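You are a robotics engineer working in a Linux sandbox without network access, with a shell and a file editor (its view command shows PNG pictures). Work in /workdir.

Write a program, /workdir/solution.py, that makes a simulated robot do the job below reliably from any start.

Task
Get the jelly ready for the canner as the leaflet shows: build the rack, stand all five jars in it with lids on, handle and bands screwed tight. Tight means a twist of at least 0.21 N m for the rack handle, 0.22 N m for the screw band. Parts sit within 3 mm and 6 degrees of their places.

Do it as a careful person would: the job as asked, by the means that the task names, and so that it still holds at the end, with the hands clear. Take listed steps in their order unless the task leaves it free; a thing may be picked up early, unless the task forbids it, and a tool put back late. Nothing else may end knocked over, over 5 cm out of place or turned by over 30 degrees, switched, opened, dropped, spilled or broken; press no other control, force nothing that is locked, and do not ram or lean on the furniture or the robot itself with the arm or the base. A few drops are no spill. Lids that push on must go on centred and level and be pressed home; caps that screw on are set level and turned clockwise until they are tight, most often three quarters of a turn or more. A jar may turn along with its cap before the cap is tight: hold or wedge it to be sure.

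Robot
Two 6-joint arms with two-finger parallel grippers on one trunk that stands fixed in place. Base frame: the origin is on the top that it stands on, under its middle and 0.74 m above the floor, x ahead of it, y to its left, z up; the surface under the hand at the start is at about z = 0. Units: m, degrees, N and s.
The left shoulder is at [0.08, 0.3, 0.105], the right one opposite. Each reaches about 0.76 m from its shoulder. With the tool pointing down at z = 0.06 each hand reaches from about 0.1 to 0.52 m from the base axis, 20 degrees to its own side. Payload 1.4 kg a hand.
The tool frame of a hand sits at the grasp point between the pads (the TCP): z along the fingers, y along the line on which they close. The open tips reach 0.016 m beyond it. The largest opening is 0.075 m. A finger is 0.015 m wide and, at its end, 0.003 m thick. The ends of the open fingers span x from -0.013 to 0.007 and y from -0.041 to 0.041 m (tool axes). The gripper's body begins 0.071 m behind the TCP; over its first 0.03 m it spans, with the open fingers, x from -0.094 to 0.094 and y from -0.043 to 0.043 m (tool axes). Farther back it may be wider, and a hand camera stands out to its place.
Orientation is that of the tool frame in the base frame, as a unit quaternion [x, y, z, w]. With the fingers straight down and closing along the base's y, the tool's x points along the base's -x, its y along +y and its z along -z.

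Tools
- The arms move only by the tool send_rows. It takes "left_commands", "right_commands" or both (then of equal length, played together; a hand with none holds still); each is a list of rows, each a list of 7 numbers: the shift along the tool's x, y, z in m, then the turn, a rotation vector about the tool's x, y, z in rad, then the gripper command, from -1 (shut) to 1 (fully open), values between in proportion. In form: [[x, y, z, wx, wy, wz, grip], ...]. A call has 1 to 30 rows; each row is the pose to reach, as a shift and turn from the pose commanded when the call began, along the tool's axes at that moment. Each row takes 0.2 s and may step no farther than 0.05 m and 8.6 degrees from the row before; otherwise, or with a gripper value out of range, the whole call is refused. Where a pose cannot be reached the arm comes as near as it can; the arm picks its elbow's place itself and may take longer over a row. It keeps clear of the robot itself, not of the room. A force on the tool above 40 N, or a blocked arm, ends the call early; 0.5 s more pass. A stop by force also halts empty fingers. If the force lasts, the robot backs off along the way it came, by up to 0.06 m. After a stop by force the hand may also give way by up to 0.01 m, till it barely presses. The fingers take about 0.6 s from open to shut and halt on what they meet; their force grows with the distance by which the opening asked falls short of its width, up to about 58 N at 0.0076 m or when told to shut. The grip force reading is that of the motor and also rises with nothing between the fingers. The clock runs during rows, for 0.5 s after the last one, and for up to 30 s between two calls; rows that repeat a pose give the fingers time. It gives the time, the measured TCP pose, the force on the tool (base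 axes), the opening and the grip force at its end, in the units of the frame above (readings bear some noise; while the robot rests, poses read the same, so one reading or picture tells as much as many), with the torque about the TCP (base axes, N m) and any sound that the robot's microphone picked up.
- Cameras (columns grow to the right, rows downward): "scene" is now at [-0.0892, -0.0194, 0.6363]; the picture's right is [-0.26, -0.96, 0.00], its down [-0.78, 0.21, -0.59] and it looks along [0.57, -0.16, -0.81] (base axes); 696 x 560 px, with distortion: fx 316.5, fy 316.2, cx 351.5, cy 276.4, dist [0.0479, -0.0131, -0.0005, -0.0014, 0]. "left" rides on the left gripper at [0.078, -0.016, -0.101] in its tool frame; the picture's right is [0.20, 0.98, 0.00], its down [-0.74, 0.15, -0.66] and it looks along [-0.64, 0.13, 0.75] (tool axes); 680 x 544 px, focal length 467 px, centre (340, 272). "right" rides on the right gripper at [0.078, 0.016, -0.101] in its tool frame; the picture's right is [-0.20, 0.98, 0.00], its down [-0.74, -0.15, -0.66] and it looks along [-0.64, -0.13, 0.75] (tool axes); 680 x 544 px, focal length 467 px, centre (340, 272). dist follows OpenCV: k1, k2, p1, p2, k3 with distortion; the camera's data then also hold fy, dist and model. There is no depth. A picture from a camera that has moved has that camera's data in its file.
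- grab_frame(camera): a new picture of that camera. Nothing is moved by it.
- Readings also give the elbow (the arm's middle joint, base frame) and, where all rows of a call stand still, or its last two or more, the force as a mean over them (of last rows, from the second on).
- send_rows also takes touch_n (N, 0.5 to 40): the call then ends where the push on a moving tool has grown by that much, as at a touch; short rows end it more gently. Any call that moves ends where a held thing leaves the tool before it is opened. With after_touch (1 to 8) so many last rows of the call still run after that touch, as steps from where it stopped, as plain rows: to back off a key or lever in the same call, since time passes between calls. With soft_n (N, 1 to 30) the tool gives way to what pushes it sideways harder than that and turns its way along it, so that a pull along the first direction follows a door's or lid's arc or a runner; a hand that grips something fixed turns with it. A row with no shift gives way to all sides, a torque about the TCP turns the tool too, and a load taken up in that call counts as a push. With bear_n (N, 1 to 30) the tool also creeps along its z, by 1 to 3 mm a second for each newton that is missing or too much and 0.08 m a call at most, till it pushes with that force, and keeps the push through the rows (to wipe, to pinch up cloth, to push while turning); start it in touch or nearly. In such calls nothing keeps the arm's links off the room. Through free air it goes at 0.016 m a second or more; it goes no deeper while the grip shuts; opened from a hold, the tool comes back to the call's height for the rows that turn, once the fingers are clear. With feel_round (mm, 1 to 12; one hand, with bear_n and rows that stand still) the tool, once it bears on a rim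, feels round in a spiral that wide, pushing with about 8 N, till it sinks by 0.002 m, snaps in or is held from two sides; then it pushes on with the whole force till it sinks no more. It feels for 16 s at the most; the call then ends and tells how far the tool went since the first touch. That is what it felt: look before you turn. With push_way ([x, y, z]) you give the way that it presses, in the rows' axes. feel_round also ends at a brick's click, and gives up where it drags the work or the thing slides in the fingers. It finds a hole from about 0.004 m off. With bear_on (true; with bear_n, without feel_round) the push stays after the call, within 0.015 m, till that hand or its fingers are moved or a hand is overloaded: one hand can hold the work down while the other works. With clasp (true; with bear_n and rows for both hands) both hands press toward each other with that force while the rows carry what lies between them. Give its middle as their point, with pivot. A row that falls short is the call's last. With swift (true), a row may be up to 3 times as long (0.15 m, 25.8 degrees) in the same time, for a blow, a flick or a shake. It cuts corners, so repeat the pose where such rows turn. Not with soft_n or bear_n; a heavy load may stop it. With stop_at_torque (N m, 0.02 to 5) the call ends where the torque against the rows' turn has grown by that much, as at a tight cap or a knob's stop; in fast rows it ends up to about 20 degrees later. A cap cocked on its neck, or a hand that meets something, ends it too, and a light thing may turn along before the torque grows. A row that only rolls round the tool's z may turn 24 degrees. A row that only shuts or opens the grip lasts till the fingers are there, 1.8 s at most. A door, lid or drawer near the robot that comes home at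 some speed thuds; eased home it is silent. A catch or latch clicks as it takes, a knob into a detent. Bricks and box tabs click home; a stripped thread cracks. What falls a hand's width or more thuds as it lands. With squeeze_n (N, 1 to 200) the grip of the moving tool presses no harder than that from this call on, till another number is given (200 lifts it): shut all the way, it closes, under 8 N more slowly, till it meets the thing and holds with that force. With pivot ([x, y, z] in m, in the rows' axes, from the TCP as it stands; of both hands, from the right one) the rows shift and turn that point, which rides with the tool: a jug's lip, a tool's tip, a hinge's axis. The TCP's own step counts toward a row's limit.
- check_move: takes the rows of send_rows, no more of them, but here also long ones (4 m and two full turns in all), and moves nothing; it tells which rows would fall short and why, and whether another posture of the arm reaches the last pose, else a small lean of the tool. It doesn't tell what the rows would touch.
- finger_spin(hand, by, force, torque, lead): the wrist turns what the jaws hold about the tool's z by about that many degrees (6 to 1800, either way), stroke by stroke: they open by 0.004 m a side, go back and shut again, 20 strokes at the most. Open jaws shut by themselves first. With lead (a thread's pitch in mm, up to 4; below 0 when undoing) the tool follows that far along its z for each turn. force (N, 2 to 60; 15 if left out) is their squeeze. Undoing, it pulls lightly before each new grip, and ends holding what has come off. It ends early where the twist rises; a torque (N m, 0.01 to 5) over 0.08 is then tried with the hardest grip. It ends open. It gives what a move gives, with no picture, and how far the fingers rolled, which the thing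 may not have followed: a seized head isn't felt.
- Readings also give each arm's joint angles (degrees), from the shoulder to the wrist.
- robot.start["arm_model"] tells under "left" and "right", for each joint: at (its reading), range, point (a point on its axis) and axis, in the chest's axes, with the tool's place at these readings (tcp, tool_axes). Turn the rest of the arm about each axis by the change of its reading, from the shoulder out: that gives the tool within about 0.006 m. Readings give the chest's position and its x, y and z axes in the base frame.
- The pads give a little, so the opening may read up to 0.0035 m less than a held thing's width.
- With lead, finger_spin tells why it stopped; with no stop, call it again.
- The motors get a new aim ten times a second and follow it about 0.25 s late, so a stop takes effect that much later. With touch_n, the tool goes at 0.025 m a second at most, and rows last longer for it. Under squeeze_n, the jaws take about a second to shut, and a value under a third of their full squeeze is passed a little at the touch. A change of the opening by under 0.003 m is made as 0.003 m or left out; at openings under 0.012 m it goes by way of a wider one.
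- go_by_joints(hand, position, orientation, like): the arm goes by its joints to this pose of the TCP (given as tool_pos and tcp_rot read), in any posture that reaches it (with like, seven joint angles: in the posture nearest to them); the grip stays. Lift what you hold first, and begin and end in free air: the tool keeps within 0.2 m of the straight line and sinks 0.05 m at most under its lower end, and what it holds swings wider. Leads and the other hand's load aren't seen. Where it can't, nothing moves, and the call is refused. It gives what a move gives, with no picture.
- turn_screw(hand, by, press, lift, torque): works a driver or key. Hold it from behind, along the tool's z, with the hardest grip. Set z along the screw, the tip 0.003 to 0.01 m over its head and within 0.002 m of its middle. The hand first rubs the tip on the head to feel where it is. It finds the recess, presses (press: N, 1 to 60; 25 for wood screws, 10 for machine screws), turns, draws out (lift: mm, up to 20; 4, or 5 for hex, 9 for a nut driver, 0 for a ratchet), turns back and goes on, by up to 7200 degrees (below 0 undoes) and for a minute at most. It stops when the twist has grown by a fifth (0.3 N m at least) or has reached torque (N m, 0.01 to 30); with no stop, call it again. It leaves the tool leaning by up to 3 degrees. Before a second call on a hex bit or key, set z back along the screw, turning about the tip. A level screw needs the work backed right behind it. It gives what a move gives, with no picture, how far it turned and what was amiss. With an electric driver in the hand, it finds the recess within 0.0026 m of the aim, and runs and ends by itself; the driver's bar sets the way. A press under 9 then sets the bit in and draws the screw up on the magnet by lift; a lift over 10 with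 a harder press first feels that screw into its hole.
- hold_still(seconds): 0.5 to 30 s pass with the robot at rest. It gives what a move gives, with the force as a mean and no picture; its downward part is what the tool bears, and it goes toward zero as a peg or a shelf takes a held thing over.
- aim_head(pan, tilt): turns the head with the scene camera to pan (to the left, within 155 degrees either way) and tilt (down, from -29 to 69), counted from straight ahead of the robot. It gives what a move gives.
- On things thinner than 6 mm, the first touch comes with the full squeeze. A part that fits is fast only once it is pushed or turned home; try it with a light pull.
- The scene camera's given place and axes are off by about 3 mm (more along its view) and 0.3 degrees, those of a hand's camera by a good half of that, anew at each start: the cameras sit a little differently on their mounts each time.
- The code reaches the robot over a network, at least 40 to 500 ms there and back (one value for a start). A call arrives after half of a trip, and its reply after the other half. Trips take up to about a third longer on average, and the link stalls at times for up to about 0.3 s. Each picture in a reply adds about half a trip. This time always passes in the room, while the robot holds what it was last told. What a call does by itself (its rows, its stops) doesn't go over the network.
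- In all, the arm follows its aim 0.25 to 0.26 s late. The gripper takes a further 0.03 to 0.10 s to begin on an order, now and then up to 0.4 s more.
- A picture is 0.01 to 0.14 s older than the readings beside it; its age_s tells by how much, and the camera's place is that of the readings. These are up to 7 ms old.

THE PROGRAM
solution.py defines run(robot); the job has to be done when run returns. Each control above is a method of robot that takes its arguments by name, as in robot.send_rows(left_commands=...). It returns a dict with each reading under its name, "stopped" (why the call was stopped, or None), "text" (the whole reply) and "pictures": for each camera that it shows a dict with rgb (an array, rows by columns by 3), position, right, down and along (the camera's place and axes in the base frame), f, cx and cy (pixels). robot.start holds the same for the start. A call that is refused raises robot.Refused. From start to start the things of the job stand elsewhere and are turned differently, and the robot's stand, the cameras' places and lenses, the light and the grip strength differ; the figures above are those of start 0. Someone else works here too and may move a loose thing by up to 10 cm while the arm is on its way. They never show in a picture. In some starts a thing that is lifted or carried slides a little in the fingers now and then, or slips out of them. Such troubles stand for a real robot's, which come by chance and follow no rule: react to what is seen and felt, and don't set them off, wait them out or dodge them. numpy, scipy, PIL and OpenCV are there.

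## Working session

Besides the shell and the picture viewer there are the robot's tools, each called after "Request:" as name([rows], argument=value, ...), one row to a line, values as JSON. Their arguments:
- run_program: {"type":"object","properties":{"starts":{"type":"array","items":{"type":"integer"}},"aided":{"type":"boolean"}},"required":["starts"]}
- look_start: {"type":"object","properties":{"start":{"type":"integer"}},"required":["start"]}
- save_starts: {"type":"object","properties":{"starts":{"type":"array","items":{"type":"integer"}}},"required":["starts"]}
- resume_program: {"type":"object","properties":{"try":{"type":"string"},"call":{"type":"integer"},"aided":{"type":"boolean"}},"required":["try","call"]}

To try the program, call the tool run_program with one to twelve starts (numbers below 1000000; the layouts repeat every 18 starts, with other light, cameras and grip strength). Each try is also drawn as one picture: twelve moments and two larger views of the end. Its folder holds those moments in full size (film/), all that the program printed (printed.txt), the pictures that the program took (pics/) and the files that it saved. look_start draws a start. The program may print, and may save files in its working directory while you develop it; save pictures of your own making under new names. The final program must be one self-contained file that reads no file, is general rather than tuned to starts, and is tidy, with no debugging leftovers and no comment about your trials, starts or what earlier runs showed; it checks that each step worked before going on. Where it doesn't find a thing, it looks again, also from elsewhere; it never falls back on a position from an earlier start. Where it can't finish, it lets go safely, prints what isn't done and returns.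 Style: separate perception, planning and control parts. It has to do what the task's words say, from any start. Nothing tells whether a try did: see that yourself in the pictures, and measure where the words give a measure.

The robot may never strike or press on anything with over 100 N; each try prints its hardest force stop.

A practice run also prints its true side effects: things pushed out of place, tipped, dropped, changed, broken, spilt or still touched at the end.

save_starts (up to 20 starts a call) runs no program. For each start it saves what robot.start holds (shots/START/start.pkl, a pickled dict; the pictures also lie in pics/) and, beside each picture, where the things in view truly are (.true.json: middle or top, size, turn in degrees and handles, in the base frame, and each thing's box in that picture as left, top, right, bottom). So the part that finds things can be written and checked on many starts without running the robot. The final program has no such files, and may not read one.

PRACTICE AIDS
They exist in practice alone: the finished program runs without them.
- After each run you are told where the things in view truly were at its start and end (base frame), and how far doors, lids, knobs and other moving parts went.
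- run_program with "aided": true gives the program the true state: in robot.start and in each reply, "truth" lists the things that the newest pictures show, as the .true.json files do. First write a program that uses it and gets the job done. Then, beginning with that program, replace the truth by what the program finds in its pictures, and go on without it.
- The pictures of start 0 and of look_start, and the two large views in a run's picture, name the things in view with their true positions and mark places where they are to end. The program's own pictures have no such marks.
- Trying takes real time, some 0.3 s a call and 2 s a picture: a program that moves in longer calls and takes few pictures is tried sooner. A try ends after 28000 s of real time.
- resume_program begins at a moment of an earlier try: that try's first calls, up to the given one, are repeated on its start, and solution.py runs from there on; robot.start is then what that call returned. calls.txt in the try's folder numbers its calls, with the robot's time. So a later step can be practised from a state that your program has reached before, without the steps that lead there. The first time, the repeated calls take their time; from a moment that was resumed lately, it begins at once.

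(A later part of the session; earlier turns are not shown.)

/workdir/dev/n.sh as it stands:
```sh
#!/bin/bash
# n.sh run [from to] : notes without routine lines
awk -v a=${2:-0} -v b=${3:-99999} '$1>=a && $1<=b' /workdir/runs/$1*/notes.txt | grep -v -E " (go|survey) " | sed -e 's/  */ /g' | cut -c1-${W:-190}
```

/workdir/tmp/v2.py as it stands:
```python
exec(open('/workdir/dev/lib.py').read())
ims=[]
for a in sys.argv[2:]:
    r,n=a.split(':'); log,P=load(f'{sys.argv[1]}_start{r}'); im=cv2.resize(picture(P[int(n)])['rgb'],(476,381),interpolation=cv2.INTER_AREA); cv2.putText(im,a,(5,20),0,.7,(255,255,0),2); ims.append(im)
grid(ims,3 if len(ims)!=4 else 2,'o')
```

```bash
cd /workdir; cat dev/src/26_close.py dev/src/23_parts.py
```

```text
# ---------------------------------------------------------------------------
# Perception: close looks with a hand's camera
# ---------------------------------------------------------------------------

GOOD_FIT = 0.42
RACK_ON_PLATE = pose(rot(UP * 0.1 * np.pi), -PLATE_TOP * UP)    # the leaflet has a ring between two spokes of holes
STANDING = np.array([0.003, 0.003, 0.002, 0.012, 0.012, 0.02])
TUMBLED = np.array([0.005, 0.005, 0.004, 0.12, 0.12, 0.12])
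LID_SPREAD = np.array([0.002, 0.002, 0.001, 0.03, 0.03, 0.001])


def levelled(frame, height=None):
    """The frame stood upright, at its own height or the one given."""
    up = frame[:3, 2] * np.sign(frame[2, 2])
    place = frame[:3, 3] if height is None else frame[:3, 3] * (1, 1, 0) + height * UP
    return pose(rot(np.cross(up, UP)) @ frame[:3, :3], place)


def swung(frame):
    """The frame, and the same turned by up to a tenth of a turn either way."""
    return [frame @ pose(rot(UP * angle)) for angle in sorted(np.linspace(-0.6, 0.6, 13), key=abs)]


def hide_part(view, part, spare=0.0):
    """Masks a part, but for the openings in it."""
    out = ring(20)[0]
    if part.kind is BAND and not spare:
        for ways in zip(out, np.roll(out, 1, 0)):
            view.hide(apply(part.frame, [way * radius + z * UP for way in ways for radius, z in BAND_SECTION]), 2)
        return
    for radius, low, high in part.kind.hull if part.kind is not DIVIDER else part.kind.hull[1:]:
        view.hide(apply(part.frame, np.vstack([out * (radius + spare) + z * UP for z in (low, high + spare)])))


def hide_nearer(view, parts, point):
    for part in parts:
        if distance(part.middle, view.eye) < distance(point, view.eye) - 0.02:
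            hide_part(view, part, 0.001)


def attitudes(view, world, part):
    """A part in every way that it may stand or lie, on the same line of sight. From afar these look alike."""
    kind, axis = part.kind, part.frame[:3, 2]
    if kind in (DIVIDER, HANDLE):
        return [part.frame]
    poses = []
    for rest in world.rests(kind):
        way = rest[:3, 2] * (-1 if kind is SPACER and rest[:3, 2] @ axis < 0 else 1)
        turn = Rotation.align_vectors([way], [axis])[0].as_matrix() @ part.frame[:3, :3]
        middle = view.on_level(view.project(part.middle), Part(kind, rest).middle[2] + world.ground(part.middle))
        poses.append(pose(turn, middle - kind.hull[-1][2] / 2 * way))
    return poses


def handle_poses(view, world, handle):
    """A lying handle swung a little about its knob, with either end on whatever may be under it."""
    seen, axis = apply(handle.frame, KNOB * UP), handle.frame[:3, 2]
    for swing, below_knob in itertools.product((0, -0.1, 0.1, -0.22, 0.22), world.grounds(seen)):
        knob = view.on_level(view.project(seen), below_knob + 0.0165)
        foot = knob * (1, 1, 0) - KNOB * heading(bearing(axis) + swing)
        for below_foot in world.grounds(foot):
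            way = unit(knob - foot - (below_foot + 0.009) * UP)
            yield pose(rot(np.cross(axis, way)) @ handle.frame[:3, :3], knob - KNOB * way)


def resting_poses(view, world, part):
    """How a part that is about there may rest. A jar or a band may stand aslant over a mat's edge."""
    radius, point = part.kind.hull[0][0], part.frame[:3, 3]
    if part.kind is HANDLE and abs(part.frame[2, 2]) < 0.2:
        return [part.frame, *handle_poses(view, world, part)]
    if part.kind is DIVIDER:
        return swung(part.frame)
    if part.frame[2, 2] < 0.7 or part.kind not in (JAR, BAND) or abs(world.inside_mat(point)) > radius + 0.012:
        return [part.frame]
    inward = unit([world.inside_mat(point + 0.001 * axis) - world.inside_mat(point) for axis in np.eye(3)])
    turn = levelled(part.frame)[:3, :3]
    return [part.frame] + [pose(rot(slope * np.cross(inward, UP)) @ turn, point * (1, 1, 0) + height * UP)
                           for slope, height in ((0, 0), (0, MAT_TOP), (0.17, 0.004), (0.28, 0.0065))]


def leaning(part):
    """A part tipped a little in every direction, as when it has come to rest on something."""
    return [pose(rot(0.22 * way), part.middle + 0.003 * UP) @ shifted(part.frame, -part.middle) for way in ring(6)[0]]


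def locate(view, world, part, search):
    """The pose of a part that lies within `search` of where it is thought to, or None."""
    hide_nearer(view, [other for other in world.loose + world.racked() if other is not part], part.middle)
    kind, spread = part.kind, (search / 2, search / 2, 0.003, 0.04, 0.04, 0.15)
    frame, fit = fit_outline(view, kind.shape, resting_poses(view, world, part), spread, search)
    if kind is HANDLE:
        again = fit_outline(view, kind.shape, resting_poses(view, world, Part(HANDLE, frame)), spread, search / 2)
        frame, fit = max((frame, fit), again, key=second)
    if kind is SPACER or kind is LID and kind in world.upset:
        other, other_fit = fit_outline(view, kind.shape, attitudes(view, world, part), spread, search)
        frame, fit = (other, other_fit) if other_fit > fit + 0.03 else (frame, fit)
    if fit < GOOD_FIT + 0.1:
        other, other_fit = fit_outline(view, kind.shape, leaning(part), (0.01, 0.01, 0.006, 0.1, 0.1, 0.15), search)
        frame, fit = (other, other_fit) if other_fit > GOOD_FIT + 0.1 else (frame, fit)
    note('locate', kind.name, fit=fit, at=frame, moved=gap(part.frame, frame), truth=(kind, frame))  #dev
    if kind is LID and fit < GOOD_FIT and world.place_under(part) is not None:
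        frame, fit = part.frame, GOOD_FIT
    by_paint = part.sure and kind.paint and fit > 0.25 and kind.paint.share([view], frame) > 0.5
    if fit < GOOD_FIT and not by_paint or kind is LID and shows_jelly(view, frame[:3, 3]):
        return None
    return levelled(frame) if abs(frame[2, 2]) > 0.998 else frame


def locate_in_hand(view, tool, cargo, grip):
    """The cargo's pose in tool axes, or None. Between flat pads it can slide and swivel."""
    pads = apply(cargo.frame, grip.height * UP)
    for angles, search, enough in (((0, -0.08, 0.08), 0.005, 0.6), ((-0.18, 0.18, -0.3, 0.3, 0), 0.012, GOOD_FIT)):
        guesses = [tool @ pose(rot((0, angle, 0)), pads) @ shifted(cargo.frame, -pads) for angle in angles]
        if cargo.kind is DIVIDER:
            guesses += swung(tool @ cargo.frame)
        frame, fit = fit_outline(view, cargo.kind.shape, guesses, (0.6 * search, 0.001, 0.6 * search, 0.03, 0.08, 0.03),
                                 search, tool[:3, :3])
        note('in hand', cargo.kind.name, fit=fit, moved=gap(cargo.frame, inverse(tool) @ frame))  #dev
        if fit > enough * (0.75 if cargo.kind is DIVIDER else 1):
            return inverse(tool) @ frame
    return None


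def locate_rack(view, world, wide=False):
    """The rack's pose by the holes in its plate, else by the outlines of its parts, or None."""
    if sighting := sight_plate(view, world.rack[:3, 3]):
        rack = view.frame @ sighting[0] @ RACK_ON_PLATE
        rack = rack @ fifths(rack, world.rack)
        note('plate', n=sighting[1], moved=gap(world.rack, rack))  #dev
    else:
        parts = [(part.kind.shape, inverse(world.rack) @ part.frame) for part in world.racked()]
        guesses = swung(world.rack) if wide else [world.rack]
        rack, fit = fit_outline(view, Group([(PLATE, pose())] + parts), guesses, STANDING, 0.015 if wide else 0.008)
        note('rack', fit=fit, moved=gap(world.rack, rack))  #dev
        if fit < (1 if wide else 0.7) * GOOD_FIT:
            return None
    world.rack = levelled(rack, 0)
    return rack


def locate_racked(view, world, shape, frame, place):
    """The pose of something that stands about there in a place of the rack, or None."""
    hide_nearer(view, world.racked(place), frame[:3, 3])
    found, fit = fit_outline(view, shape, swung(frame) if shape is DIVIDER.shape else [frame], STANDING, 0.007)
    if shape is LID.shape:
        found, fit = fit_outline(view, shape, [found, frame], (0.004, 0.004, 0.002, 0.08, 0.08, 0.001), 0.015)
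    note('racked', fit=fit, moved=gap(frame, found))  #dev
    return found if fit > GOOD_FIT else None


def locate_seat(view, world, kind, place):
    """The pose that a part is to take in the rack, as this picture shows it, or None."""
    if kind not in (LID, BAND):
        rack = locate_rack(view, world)
        return None if rack is None else rack @ world.seat(kind, place)
    shape = JAR.shape if kind is LID else LIDDED_JAR
    if (jar := locate_racked(view, world, shape, world.rack @ world.placed[JAR, place], place)) is None:
        return None
    world.placed[JAR, place] = levelled(inverse(world.rack) @ jar, JAR.seat)
    seat = jar @ pose(place=(LID.seat - JAR.seat) * UP)
    if kind is BAND:
        lid, fit = fit_outline(view, LID.shape, [seat], LID_SPREAD, 0.007)
        note('lid', fit=fit, moved=gap(seat, lid), truth=(LID, lid), truth2=(JAR, jar))  #dev
        seat = shifted(lid if fit > GOOD_FIT else seat, (BAND.seat - LID.seat) * UP)
    return seat


def measure_seated(view, world, kind, place):
    """How far a part in the rack is off its place, as a shift and a turn, or None. Notes how it stands."""
    if kind not in (LID, BAND):
        locate_rack(view, world)
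    if (found := locate_racked(view, world, kind.shape, world.rack @ world.placed[kind, place], place)) is None:
        return None
    found = inverse(world.rack) @ found
    if kind is DIVIDER:
        found = found @ fifths(found, np.eye(4))
    world.placed[kind, place] = found if kind is LID else levelled(found, kind.seat)
    return gap(world.seat(kind, place), found)


def sits_well(kind, off):
    """Judges what `measure_seated` gives. What was felt to slide home sits well even if it doesn't show."""
    if off is None:
        return kind in (SPACER, JAR, SEALED_JAR)
    askew = np.hypot(off[3], off[4]) > 0.05 or kind is DIVIDER and abs(off[5]) > 0.06
    return kind is HANDLE or np.hypot(off[0], off[1]) < 0.006 and off[2] < (0.0065 if kind is BAND else 0.005) and not askew


def shows_jelly(view, middle):
    """Whether a jar's mouth is open, by the colour round its middle."""
    red, green, _ = np.median(sample(view.rgb.astype(np.float32), view.project(middle + 0.008 * ring(12)[0])), 0)
    return red > 1.8 * green


def shows_amiss(view, world, kind, place):
    """Whether this picture shows that a part in the rack doesn't sit well."""
    if (off := measure_seated(view, world, kind, place)) is None:
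        return kind is LID
    note('beneath', off=off)  #dev
    return not sits_well(kind, off)


def hangs_on(view, world, band, place):
    """Whether the jar of a place has come along with its band, which has been raised to this pose."""
    standing = world.rack @ world.placed[JAR, place]
    hanging = pose(standing[:3, :3], band[:3, 3] - (BAND_ON_JAR + 0.002) * UP)
    hide_nearer(view, world.racked(place), standing[:3, 3])
    fits = [fit_outline(view, LIDDED_JAR, [frame], (0.0015, 0.0015, 0.001, 0.012, 0.012, 0.02), 0.004)[1]
            for frame in (standing, hanging)]
    lid_left = fit_outline(view, LID.shape, [levelled(world.rack @ world.placed[LID, place])], LID_SPREAD, 0.005)[1]
    note('hangs', fits=np.array(fits), lid=lid_left, truth=(JAR, standing))  #dev
    return lid_left < 0.52 and fits[1] > fits[0] - 0.08


def locate_carried(view, carrier, part):
    """The pose of a part that another hand holds about where it is thought to, or else that very pose."""
    for finger in finger_slices(carrier.width):
        view.hide(apply(carrier.tool, finger[:3].reshape(-1, 3)), 6)
    found, fit = fit_outline(view, part.kind.shape, [part.frame], (0.004, 0.004, 0.004, 0.02, 0.02, 0.02), 0.012)
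    note('carried', fit=fit, moved=gap(part.frame, found))  #dev
    return found if fit > GOOD_FIT else part.frame


# ---------------------------------------------------------------------------
# The parts
# ---------------------------------------------------------------------------

LEANS = (-30, -20, -10, 0, 10, 20, 30, 40)
STEEP_LEANS = (-90, -75, -60, -52, -45, -38, 45, 52, 60, 75, 90)
CROSS_LEANS = (-120, -105, -90, -75, -60, 75, 90, 105, 120)
KNOB_LEANS = (-90, -75, -60, -10, 0, 10, 15, 20, 30, 40, 45, 52, 60, 75, 90)    # at which the knob doesn't hide the rod


@dataclass(frozen=True)
class Grip:
    """A way to hold a part between the pads."""

    height: float           # of the gripped spot over the part's foot
    width: float
    depth: float = 0.008    # how far beyond the TCP that spot lies
    squeeze: float = 25
    leans: tuple = LEANS    # angles in degrees that the hand may make with the part's axis
    play: float = 0.016     # how much wider the fingers open to pass it
    rescue: bool = False    # only for a part that has fallen

    @property
    def opening(self):
        return self.width + self.play


@dataclass(eq=False)
class Kind:
    """What is known of a sort of part. Heights count from its foot."""

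    name: str
    shape: Turned
    hull: list              # cylinders (radius, from, to) that enclose it
    marks: list             # spots (colour, point, size) by which it shows from afar
    least: tuple            # how well those marks and its outline have to show
    rests: list             # poses in which it may lie on a level top
    seat: float             # height of its foot in the finished rack
    entry: float            # height of its foot where it begins to go into that seat
    grips: list             # the first is the one by which it is put there
    count: int = 1
    paint: Paint = None     # for finding it however it has fallen
    falls: tuple = ()       # further poses in which it may lie once it has been dropped
    slack: float = 0.0003   # how far off its seat's axis it may be as it goes in
    folds: int = 36         # turns about its z that leave it the same
    weight: float = 0.1
    tilt: float = 1.0       # how far it may be tipped on its way
    seat_leans: tuple = (-30, 40)    # how far the hand may lean, in degrees, and still see it go in
    fussy: float = 1.5      # how much a lean counts against a grasp there


def lying(middle, height, headings, slope=0.0):
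    """Poses on the side, with the point `middle` of the axis over the origin at that height."""
    return [pose(rot(UP * np.radians(angle)) @ rot((0, np.pi / 2 - slope, 0)), height * UP) @ pose(place=-middle * UP)
            for angle in headings]


RINGS = [0.0658 * heading(0.4 * np.pi * k) for k in range(5)]
STUD_TOP, PUCK_TOP, KNOB, BAND_ON_JAR = 0.053, 0.017, 0.099, 0.0513
BAND_SECTION = np.array([(22.4, 0), (24.6, 0), (24.6, 13.5), (17.1, 13.5)]) / 1000
JAR_BODY = [(0, 3.4), (23.2, 3.4), (23.2, 40.6), (17.45, 47.7)]
JELLY = [(0, 4), (23, 4), (23, 40), (17.5, 48), (17.5, 51)]
JAR_RIMS = [(23.2, 3.4), (23.2, 40.6), (26, 2.2)]
JAR_WALLS = [[(23.2, 3.4), (23.2, 40.6)], [(26, 1), (26, 40.6)], [(23.2, 40.6), (17.45, 47.7)]]
LIDDED_JAR = Turned(JAR_BODY + [(17.45, 62), (22, 62), (22, 63.3), (0, 63.3)],
                    JAR_RIMS + [(22, 62), (22, 63.3), (8, 63.3)], JAR_WALLS)
BELLY_GRIPS = [Grip(height, 0.052, 0.008, 40, LEANS + STEEP_LEANS, 0.014, True) for height in (0.033, 0.018)]
PLATE = Turned([(0, 0), (30, 0), (30, 6), (0, 6)], [(104, 6)])

SPACER = Kind(
    'spacer', Turned([(4.35, 0), (10, 0), (10, 26), (4.35, 26)],
                     [(9.3, 26), (5.05, 26), (10, 0.75), (5.05, 0)], [[(10, 1), (10, 25)]]),
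    hull=[(0.01, 0, 0.026)], marks=[('steel', z * UP, 0.005) for z in (0.007, 0.019)], least=(0.25, 0.45),
    rests=[pose()] + lying(0.013, 0.01, range(0, 180, 20)), seat=0.006, entry=STUD_TOP,
    grips=[Grip(0.019, 0.02, squeeze=20, leans=LEANS + STEEP_LEANS)])
DIVIDER = Kind(
    'divider', Wheel(([(4.6, 0), (13, 0), (13, 14), (4.6, 14)], [(12.3, 14), (4.6, 14)], [[(13, 3), (13, 13)]]),
                     [middle + 0.0019 * UP for middle in RINGS], 0.02945, 0.0016),
    hull=[(0.097, 0, 0.0035), (0.013, 0, 0.014)],
    marks=[('steel', middle + 0.0295 * out, 0.002) for middle in RINGS for out in ring(8)[0]], least=(0.025, 0.42),
    rests=[pose(rot(UP * np.radians(angle))) for angle in range(0, 72, 4)], seat=0.032, entry=STUD_TOP, folds=5,
    grips=[Grip(0.009, 0.025, 0.0115, 40)], weight=0.5)
HANDLE = Kind(
    'handle', Wheel(([(0, 0), (8.3, 0), (9, 0.7), (9, 11.3), (5, 15.3), (5, 86.3), (11, 86.3), (14.4, 87.7),
                      (15.8, 91.1), (15.8, 106.9), (14.4, 110.3), (11, 111.7), (0, 111.7)], [(9, 0.7), (9, 11.3)],
                     [[(9, 0.7), (9, 11.3)], [(5, 15.3), (5, 86.3)], [(15.8, 91.1), (15.8, 106.9)]]),
                    [0.0911 * UP, 0.1069 * UP], 0.011, 0.0048),
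    hull=[(0.009, 0, 0.086), (0.016, 0.086, 0.112)],
    marks=[('knob', KNOB * UP, 0.008)] + [('steel', z * UP, 0.003) for z in np.arange(0.005, 0.08, 0.014)],
    least=(0.08, 0.52), rests=[pose()] + lying(KNOB, 0.0165, range(0, 360, 6), 0.078), seat=0.046, entry=STUD_TOP,
    grips=[Grip(KNOB, 0.0316, 0.003, 40, KNOB_LEANS)]
    + [Grip(height, 0.01, 0.011, 40, CROSS_LEANS, 0.012) for height in (0.055, 0.03)],
    weight=0.5, seat_leans=(-60, 20),
    paint=Paint(knob=[(0, 86.3), (11, 86.3), (15.8, 91.1), (15.8, 106.9), (11, 111.7), (0, 111.7)]))
JAR = Kind(
    'jar', Turned(JAR_BODY + [(17.45, 53.6), (0, 53.6)], JAR_RIMS + [(17.45, 53.6), (20.8, 61), (17.6, 61)], JAR_WALLS),
    hull=[(0.026, 0, 0.047), (0.022, 0.047, 0.062)],
    marks=[('jelly', 0.012 * UP, 0.012)] + [('red', z * UP, 0.012) for z in (0.005, 0.025, 0.05)], least=(0.25, 0.25),
    rests=[pose()], falls=lying(0.031, 0.026, range(0, 360, 20)), seat=0.006, entry=0.036, count=5, slack=0.0007,
    grips=[Grip(0.055, 0.042, leans=LEANS + STEEP_LEANS), *BELLY_GRIPS],
    weight=1.3, tilt=0.2, paint=Paint(red=JELLY + [(0, 53)]))
LID = Kind(
    'lid', Turned([(0, -2), (16.5, -2), (16.5, 0), (22, 0), (22, 1.3), (0, 1.3)], [(22, 1.3), (22, 0), (8, 1.3), (16.5, -2)]),
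    hull=[(0.022, 0, 0.002)], marks=[('steel', 0.014 * out, 0.009) for out in ring(8)[0]], least=(0.1, 0.6),
    rests=[pose(place=0.011 * UP)], falls=[pose(rot((0, angle, 0)), 0.002 * UP) for angle in (0, np.pi)],
    seat=0.068, entry=0.07, count=5, slack=0.0004, seat_leans=(-10, 40), fussy=3,
    grips=[Grip(0.0005, 0.044, 0.0122, 8), Grip(0.0005, 0.044, 0.0132, 8, (170, 180, 190), rescue=True)],
    paint=Paint(steel=[(0, 0), (22, 0), (22, 1.3), (0, 1.3)]))
BAND = Kind(
    'band', Turned([(22.4, 0), (24.6, 0), (24.5, 12.8), (23.85, 13.5), (17.1, 13.5), (17.1, 12.5), (22.4, 12.5)],
                   [(23.85, 13.5), (17.1, 13.5), (24.6, 0.1), (24.25, 2.35), (22.4, 0)], [[(24.55, 3), (24.55, 12)]]),
    hull=[(0.0246, 0, 0.0135)], marks=[('gold', 0.021 * out + 0.012 * UP, 0.004) for out in ring(10)[0]],
    least=(0.08, 0.45), rests=[pose()], seat=0.062, entry=0.0693, count=5, seat_leans=(-20, 40), fussy=6,
    paint=Paint(gold=[(17.1, 12.5), (22.4, 12.5), (22.4, 0), (24.6, 0), (24.6, 13.5), (17.1, 13.5)]),
    falls=[pose(rot((0, np.pi, 0)), 0.0135 * UP)] + lying(0.00675, 0.0246, range(0, 360, 20)),
    grips=[Grip(0.008, 0.0495, 0.009, leans=LEANS + (-135, -120, -90, -60, -45, 45, 60, 90, 120, 135))])
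SEALED_JAR = replace(
    JAR, name='sealed jar',
    shape=Turned(JAR_BODY + [(17.45, 51.3), (24.6, 51.3), (24.5, 64.1), (23.85, 64.8), (0, 64.8)],
                 JAR_RIMS + [(23.85, 64.8), (17.1, 64.8), (24.6, 51.4), (24.25, 53.65)],
                 JAR_WALLS + [[(24.55, 54.3), (24.55, 63.3)]]),
    hull=[(0.026, 0, 0.065)], marks=[('red', z * UP, 0.012) for z in (0.008, 0.03)] + [('gold', 0.058 * UP, 0.012)],
    least=(0.1, 0.25), grips=[Grip(BAND_ON_JAR + 0.008, 0.0495, 0.009, 60, LEANS + STEEP_LEANS), *BELLY_GRIPS],
    weight=1.4, tilt=0.3, paint=Paint(red=JELLY, gold=[(18, 51.3), (24.6, 51.3), (24.6, 64.8), (17.1, 64.8)]))
GLASS_GRIP = Grip(0.016, 0.052, 0.004, 60, play=0.023)
PASSING_GRIP = replace(LID.grips[0], depth=0.008)    # by which a hand takes a lid over from the other
KINDS = (SPACER, DIVIDER, HANDLE, JAR, LID, BAND)    # in the leaflet's order
UNSEEN_IN_RACK = (SPACER, DIVIDER, LID)              # that show in their place only from close by


def hull_points(kind, frame):
    return apply(frame, np.vstack([ring(int(8 + 500 * radius))[0] * radius + z * UP for radius, low, high in kind.hull
                                   for z in np.linspace(low, high, int((high - low) / 0.012) + 2)]))


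@dataclass(eq=False)
class Part:
    kind: Kind
    frame: np.ndarray
    sure: bool = False        # seen from close by, or set down by a hand
    doubtful: bool = False    # to be looked at from several sides before it is believed
    misses: int = 0           # how often the fingers have failed to grip it

    @property
    def middle(self):
        return apply(self.frame, self.kind.hull[-1][2] / 2 * UP)

    @property
    def upright(self):
        return abs(self.frame[2, 2]) > 0.7

    def near(self, others, reach):
        return any(distance(self.middle, other.middle) < reach for other in others)

    def columns(self):
        """The room that it takes, as columns for a map of heights."""
        slope = np.hypot(*self.frame[:2, 2])
        ends = [(apply(self.frame, [low * UP, high * UP]), radius) for radius, low, high in self.kind.hull]
        return [(axis, radius, axis[:, 2].max() + radius * slope) for axis, radius in ends]
```

```bash
cd /workdir; W=230 dev/n.sh 048_start146 1665 1700; grep -n "left the tool" -A6 runs/048_start146/printed.txt | head -40; python3 tmp/v2.py 048 146:175 146:176 146:177 146:178 146:179 146:180
```

```text
 1665 #793 p175 locate sealed jar fit=0.70 (350,-63,7.2 t0) moved=(-1.5 1.3 1.2|0.0 -0.4 -0.0) T[jel +2,+0 z6 y29 t0]
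 1669 #795 p175 shut width=47.60 miss=(0.6 0.0 1.9|0.3 -0.1 -0.2) moved=(-0.6 -0.2 -1.8|-0.2 -0.0 0.1)
 1672 #796 p175 stopped stopped in row 6 (right hand): the held thing left the tool; the commanded pose is now the measured one force=[1.30 0.20 1.30] torque=[0.02 -0.01 0.02] (351,-63,113.6 t179)
 1674 #798 p175 SETBACK the right arm was stopped: stopped in row 6 (right hand): the held thing left the tool; the commanded pose is now the measured one send:2236 < follow:2266 < pass_through:2283 < move:2290 < lift:2507 < tight
 1693 #805 p177 rack fit=0.52 moved=(-0.7 -0.0 1.9|-0.4 0.1 -0.2)
3:Setback: the left arm was stopped: stopped in row 7 (left hand): the held thing left the tool; the commanded pose is now the measured one.
4-Setback: injected drop.
5:Setback: the right arm was stopped: stopped in row 4 (right hand): the held thing left the tool; the commanded pose is now the measured one.
6:Setback: the right arm was stopped: stopped in row 6 (right hand): the held thing left the tool; the commanded pose is now the measured one.
7-Setback: no sealed jar is within reach.
8-Setback: no sealed jar is within reach.
9-Setback: no sealed jar is within reach.
10-Setback: no sealed jar is within reach.
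11-Setback: no sealed jar is within reach.
12-Setback: no sealed jar is within reach.
```

View /workdir/tmp/o.png

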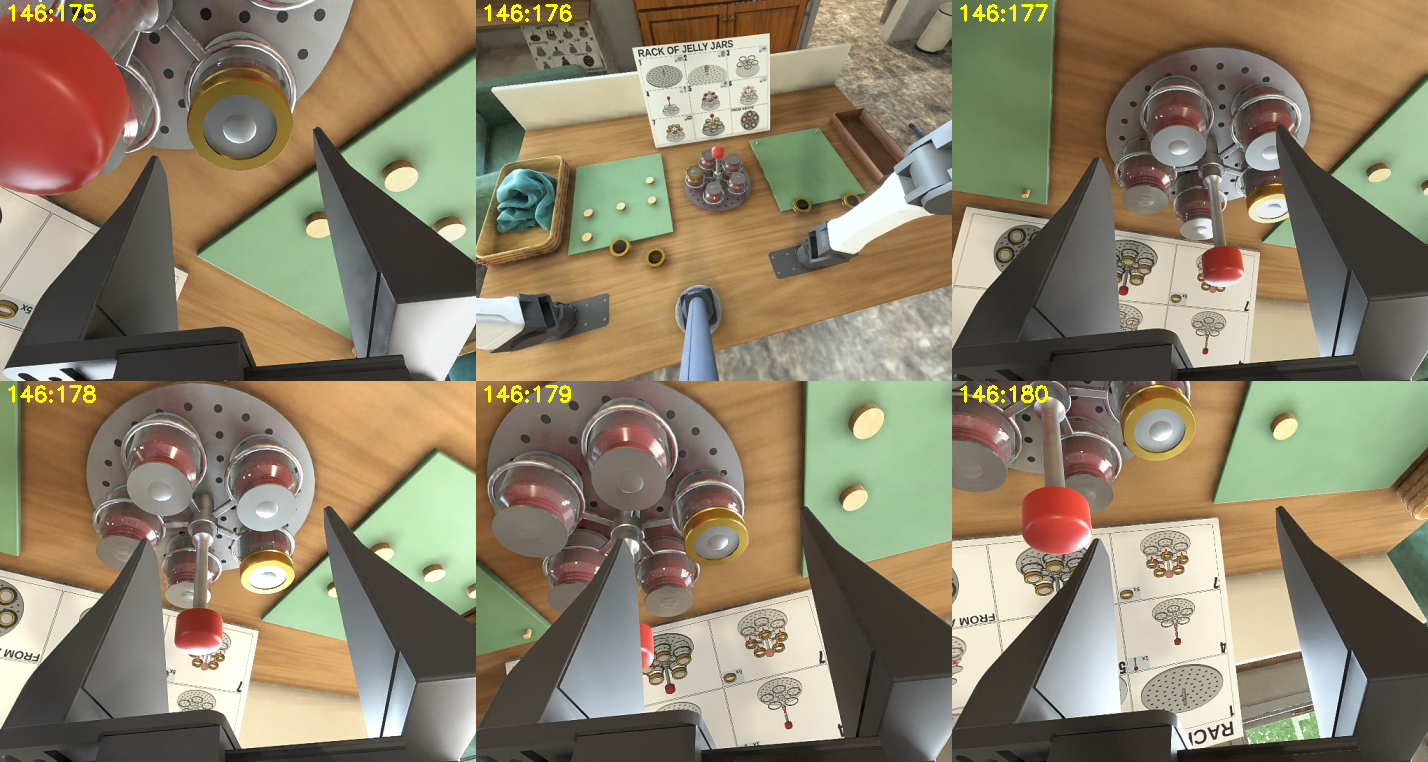

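```bash
cd /workdir; cat tmp/ff.py; W=200 dev/n.sh 048_start146 1690 4300 | grep -v survey | head -60; cat dev/lib.py
```

```text
exec(open('/workdir/dev/lib.py').read())
import time
K={k.name[:3]:k for k in KINDS+(SEALED_JAR,)}
def views_upto(P,n):
    es=[]; k=n
    while k>0 and P[k]['cam']==P[n]['cam'] and len(es)<7 and P[k]['state'][P[k]['cam']]['width']>0.07: es.append(P[k]); k-=1
    vs=[hview(e)[0] for e in es]; wood=np.median([view_of(e).wood for e in [e for e in P[1:] if e['cam']==P[n]['cam']][:5]],0)
    for v in vs: v.wood=wood
    return vs
def note(*a,**k):
    if a[0]!='fallen': return
    kind,F=k['truth']; c=Part(kind,F).middle; nm={'jar':'jelly','sealed jar':'jelly'}.get(kind.name,kind.name)
    ts=sorted([t for t in TR if nm in t['name']],key=lambda t:distance(t['centre'],c))[:1]
    print('   spot',k['spot'].round(),'mid',(c*1e3).round(),'t%.0f'%np.degrees(np.arccos(F[2,2])),'fit %.2f share %.2f'%(k['fit'],k['share']),'OVER'*k['over'],[((np.array(t['centre'])-c)*1e3).round().tolist()+[round(t['tilt'])] for t in ts])
    global LAST; LAST=F
if __name__=='__main__':
  ims=[]
  for a in sys.argv[1:]:
    r,s,n,kn=a.split(':'); log,P=load(f'{r}_start{s}'); n=int(n); vs=views_upto(P,n); w=world_of(P[n]); TR=sum([P[k]['truth'] or [] for k in range(n,n-5,-1)],[])
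    t=time.time(); print(a,len(vs)); LAST=None; p=find_fallen(vs,w,K[kn],w.rack[:3,3]); print('   ->',p is not None,'%.0fs'%(time.time()-t))
    if p is not None:
        for v in sorted(vs,key=lambda v:-len(trace(v,p.kind.shape,p.frame)[0]))[:2]: ims.append(show(v,[(p.kind.shape,p.frame)],1,140))
  if ims: grid(ims,4,'o')
 1693 #805 p177 rack fit=0.52 moved=(-0.7 -0.0 1.9|-0.4 0.1 -0.2)
 1735 #821 p184 fallen sealed jar spot=[385.8 -120.9 64.4] (394,-119,25.3 t5) fit=0.45 share=0.23 over=True T[jel +20,+4 z6 y67 t0]
 1913 #899 p220 fallen sealed jar spot=[287.4 -98.4 32.7] (282,-103,68.5 t177) fit=0.51 share=0.26 over=True T[jel +1,+1 z6 y-163 t0]
 1948 #901 p220 SETBACK no sealed jar is within reach install:2933 < attempt:3139
 1958 #906 p222 rack fit=0.53 moved=(-0.2 0.0 1.6|-0.4 0.2 -0.1)
 2132 #984 p259 fallen sealed jar spot=[409.2 -113.1 32.3] (406,-117,68.0 t172) fit=0.54 share=0.32 over=True T[jel +1,-0 z6 y67 t0]
 2159 #986 p259 SETBACK no sealed jar is within reach install:2933 < attempt:3139
 2170 #991 p261 rack fit=0.53 moved=(-0.4 0.4 1.8|-0.3 0.2 0.0)
 2345 #1070 p298 fallen sealed jar spot=[409.9 -113.9 36.7] (404,-114,71.2 t169) fit=0.53 share=0.29 over=True T[jel +1,+2 z6 y67 t0]
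 2377 #1072 p298 SETBACK no sealed jar is within reach install:2933 < attempt:3139
 2387 #1077 p300 rack fit=0.52 moved=(1.2 -1.2 1.5|-0.4 0.2 -0.1)
 2554 #1147 p332 fallen sealed jar spot=[592.9 -161.7 35.5] (612,-162,69.6 t141) fit=0.49 share=0.15 over=False T[jel -181,+48 z6 y67 t0]
 2554 #1147 p332 fallen sealed jar spot=[503.9 -383.7 51.1] (524,-352,46.7 t83) fit=0.42 share=0.01 over=False T[jel -138,+200 z6 y106 t0]
 2631 #1173 p344 fallen sealed jar spot=[404.8 -118.2 42.0] (408,-116,71.2 t177) fit=0.53 share=0.29 over=True T[jel +2,+0 z6 y67 t0]
 2658 #1175 p344 SETBACK no sealed jar is within reach install:2933 < attempt:3139
 2668 #1180 p346 rack fit=0.52 moved=(-0.5 1.3 1.9|-0.2 0.2 0.1)
 2840 #1258 p383 fallen sealed jar spot=[288.1 -96.3 20.3] (287,-100,62.4 t180) fit=0.50 share=0.24 over=True T[jel -2,-1 z6 y-163 t0]
 2859 #1260 p383 SETBACK no sealed jar is within reach install:2933 < attempt:3139
 2870 #1265 p385 rack fit=0.52 moved=(-0.4 -0.3 1.7|-0.4 0.1 0.0)
 3041 #1343 p422 fallen sealed jar spot=[287.2 -98.1 26.0] (286,-99,62.8 t179) fit=0.52 share=0.25 over=True T[jel -1,-2 z6 y-163 t0]
 3065 #1345 p422 SETBACK no sealed jar is within reach install:2933 < attempt:3139
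 3075 #1350 p424 rack fit=0.52 moved=(0.1 -0.1 1.8|-0.3 0.2 -0.1)
 3075 #1351 p425 HOP band right grip0 lean-0 from (145,87,0.0 t0) to 0 (284,-100,62.0 t0) cost 0.4 q[ 78 41 -16 -25 0 -2]
 3101 #1353 p426 locate band fit=0.82 (149,85,0.5 t1) moved=(4.6 -2.0 0.5|0.4 -0.4 0.0) T[ban +1,+0 z0 y-103 t0]
 3103 #1355 p427 locate band fit=0.84 (149,85,0.8 t1) moved=(-0.4 0.3 0.3|0.4 -0.5 -0.0) T[ban +1,+0 z0 y-103 t0]
 3107 #1357 p427 shut width=49.20 miss=(-0.1 -0.7 0.6|0.1 0.1 -0.1) moved=(-0.7 -0.3 -1.5|-0.1 0.0 0.2)
 3114 #1360 p428 in hand band fit=0.79 moved=(0.3 0.4 -0.1|0.0 -0.2 0.0)
 3114 #1360 p428 racked fit=0.64 moved=(-0.6 0.0 -0.8|0.0 -0.0 -0.0)
 3114 #1360 p428 lid fit=0.84 moved=(-0.0 0.0 -0.0|-0.1 -0.1 0.0) T[lid +1,-1 z66 y122 t0] T[jel +1,-1 z6 y-163 t0]
 3114 #1360 p428 aim miss=(-2.4 -0.1 -0.0|-0.2 -0.1 0.3)
 3114 #1360 p428 racked fit=0.84 moved=(0.4 2.0 -0.0|-0.1 0.4 -0.0)
 3114 #1360 p428 beneath off=(0.1 0.0 -1.0|-0.1 0.2 -0.0)
 3119 #1363 p428 trim n=3 miss=[-0.06 0.10]
 3123 #1364 p428 lowered sunk=2.90 off=[-0.02 -0.65] T[ban +1,-1 z62 y-60 t6]
 3127 #1367 p429 in hand band fit=0.77 moved=(-0.3 -0.0 0.1|0.4 1.5 -0.0)
 3127 #1367 p429 tilted on foot=[-1.4 -0.3 -4.6] T[ban -2,+1 z62 y-59 t1]
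 3131 #1371 p430 racked fit=0.73 moved=(-0.7 -2.2 1.3|0.0 0.1 0.0)
 3131 #1371 p430 SEATED band place=0 off=(-0.3 2.3 1.3|0.0 -0.1 0.0) T[ban +0,-1 z62 y-59 t0] T[jel +0,-1 z6 y-161 t0]
 3131 #1371 p430 TURNING right deg=80.00 q=[60.7 -2.6 33.7 -36.5 19.3 -105.7]
 3136 #1374 p431 racked fit=0.64 moved=(0.8 1.3 2.6|0.1 0.1 0.0)
 3138 #1376 p432 racked fit=0.72 moved=(-0.2 -0.7 1.1|0.0 -0.0 -0.0)
 3141 #1378 p432 shut width=47.60 miss=(-1.0 -1.1 -0.5|-0.3 -0.1 -0.2) moved=(0.9 0.8 -0.3|0.1 0.1 0.4)
 3144 #1379 p432 stroke deg=75.00 z=65.74 twist=0.12 force=[-3.1 -2.9 5.2] T[ban +0,-0 z62 y-134 t0] T[pla +61,-26 z0 y-6 t0]
 3150 #1383 p433 racked fit=0.74 moved=(0.1 -0.3 -1.2|0.0 -0.0 -0.0)
 3153 #1385 p433 shut width=48.80 miss=(0.6 -0.7 -0.7|-0.3 0.0 -0.1) moved=(0.7 1.5 -0.5|0.2 -0.2 0.3)
 3156 #1386 p433 stroke deg=75.00 z=64.58 twist=0.08 force=[-3.5 -2.9 3.9] T[ban +1,+1 z61 y151 t1] T[pla +61,-26 z0 y-6 t0]
 3162 #1390 p434 racked fit=0.72 moved=(1.3 1.1 -0.8|-0.0 -0.1 -0.0)
 3166 #1393 p434 shut width=47.60 miss=(0.0 0.2 -1.5|-0.4 0.1 0.0) moved=(-0.5 0.5 0.2|0.1 -0.0 0.1)
 3170 #1394 p434 stroke deg=75.00 z=63.76 twist=0.09 force=[-2.2 -3.1 4.3] T[ban +1,+2 z60 y76 t0] T[pla +60,-27 z0 y-6 t0]
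 3175 #1398 p435 racked fit=0.70 moved=(0.7 1.2 -0.9|-0.0 -0.0 -0.0)
 3180 #1401 p435 shut width=48.80 miss=(-0.3 -2.4 -2.2|-0.4 0.2 -0.0) moved=(0.1 0.7 -0.0|-0.0 -0.0 -0.0)
 3183 #1402 p435 stroke deg=75.00 z=62.85 twist=0.16 force=[-2.5 -3.5 2.9] T[ban -1,+1 z59 y1 t1] T[pla +59,-28 z0 y-6 t0]
 3189 #1406 p436 racked fit=0.71 moved=(-1.0 0.6 -0.9|-0.1 -0.0 -0.0)
 3193 #1408 p436 shut width=47.60 miss=(0.3 -0.1 -0.0|-0.2 0.0 0.1) moved=(0.1 0.1 -0.3|-0.1 0.1 0.3)
 3196 #1409 p436 stroke deg=75.00 z=61.99 twist=0.07 force=[-2.2 -4.2 4.1] T[ban +0,+0 z59 y-74 t1] T[pla +60,-29 z0 y-6 t0]
 3201 #1413 p437 racked fit=0.73 moved=(0.6 -0.2 -0.4|-0.0 -0.1 -0.0)
 3205 #1415 p437 shut width=48.80 miss=(0.4 -0.4 -0.2|-0.3 -0.1 -0.1) moved=(0.2 0.1 0.0|-0.0 0.0 0.1)
 3208 #1416 p437 stroke deg=75.00 z=61.56 twist=0.09 force=[-2.7 -2.9 4.2] T[ban -0,+0 z58 y-149 t1] T[pla +60,-29 z0 y-6 t0]
 3214 #1420 p438 racked fit=0.71 moved=(-0.2 -0.2 -0.7|-0.0 -0.0 -0.0)
 3214 #1420 p438 RUN DOWN high=65.74 now=60.86 T[ban -0,+1 z58 y-149 t0]
import sys, glob, os, pickle, cv2, numpy as np
np.set_printoptions(precision=3,suppress=True,linewidth=190)
exec(''.join(open(f).read() for f in sorted(glob.glob('/workdir/dev/src/*.py'))))
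def load(run):
    run=sorted(glob.glob(f'/workdir/runs/{run}*'))[0]
    log=pickle.load(open(run+'/log.pkl','rb'))
    fs=sorted([f for f in glob.glob(f'{run}/pics/*.png') if not os.path.basename(f).startswith('000_')],key=lambda f:int(os.path.basename(f).split('_')[0]))
    pics=[e for e in log if 'pic' in e]
    fs=fs[len(fs)-len(pics):]
    for e,f in zip(pics,fs):
        e['cam']=list(e['pic'])[0]; e['p']=e['pic'][e['cam']]; e['file']=f
    return log,[None]+pics
def picture(e): return dict(e['p'],rgb=cv2.imread(e['file'])[:,:,::-1].copy())
def view_of(e):
    v=View(picture(e),e['state'][e['cam']]['cam'] if e['cam']!='scene' and 'state' in e else None)
    return v
def grid(ims,cols,out):
    ims=list(ims)
    while len(ims)%cols: ims.append(np.zeros_like(ims[0]))
    cv2.imwrite(f'/workdir/tmp/{out}.png',np.vstack([np.hstack(ims[i:i+cols]) for i in range(0,len(ims),cols)])[:,:,::-1])
def show(v,items,Z=3,S=110,c=None,asp=.7):
    P=[trace(v,sh,F)[1] for sh,F in items]; c=np.vstack(P).mean(0).round() if c is None else np.array(c)
    im=cv2.warpAffine(v.rgb,np.array([[Z,0,-Z*(c[0]-S)+(Z-1)/2],[0,Z,-Z*(c[1]-S*asp)+(Z-1)/2]],float),(int(2*S*Z),int(2*asp*S*Z)),flags=cv2.INTER_CUBIC)
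    for px,col in zip(P,((0,0,255),(0,255,0),(255,0,255),(0,255,255))*9):
        for p in px: cv2.circle(im,tuple(((p-(c-(S,S*asp)))*Z+(Z-1)/2).round().astype(int)),2 if Z>2 else 1,col,-1)
    return im
def hview(e):
    v=view_of(e); st=e['state'][e['cam']]; hide_hand(v,st['tool'],st['width']); return v,st['tool']
def world_of(e):
    w=World(); d=e['world']; K={k.name:k for k in KINDS+(SEALED_JAR,)}
    w.mats,w.leaflet,w.rack,w.cloth,w.pucks=d['mats'],d['leaflet'],d['rack'],d['cloth'],d['pucks']
    w.loose=[Part(K[n],F,s) for n,F,s in d['loose']]; w.ghosts=[Part(K[n],F,s) for n,F,s in d['ghosts']]
    w.placed={(K[n],p):F for (n,p),F in d['placed'].items()}; w.tight={(K[n],p) for n,p in d['tight']}; w.sealed=d.get('sealed',set()); w.upset={K[n] for n in d.get('upset',())}
    return w
def note(*a,**k): pass
def loose_of(w,kind,near=None):
    ps=[p for p in w.loose if p.kind is kind]
    return ps[0] if near is None else min(ps,key=lambda p:distance(p.middle,near))
def tru(e,name): return [(t['centre'],t['yaw'],t['tilt']) for t in e['truth'] if name in t['name']]
def model_of(e,side):
    st=e['state'][side]; vals=np.r_[st['values'],np.zeros(21)][:21]; vals[6:12]=0
    m=ArmModel(side,inverse(st['tool'])@st['cam'],np.radians([0,25,-14.5,-10.3,0,0]),vals)
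    m.stand=st['tool']@inverse(forward(side,st['q']))
    return m
```

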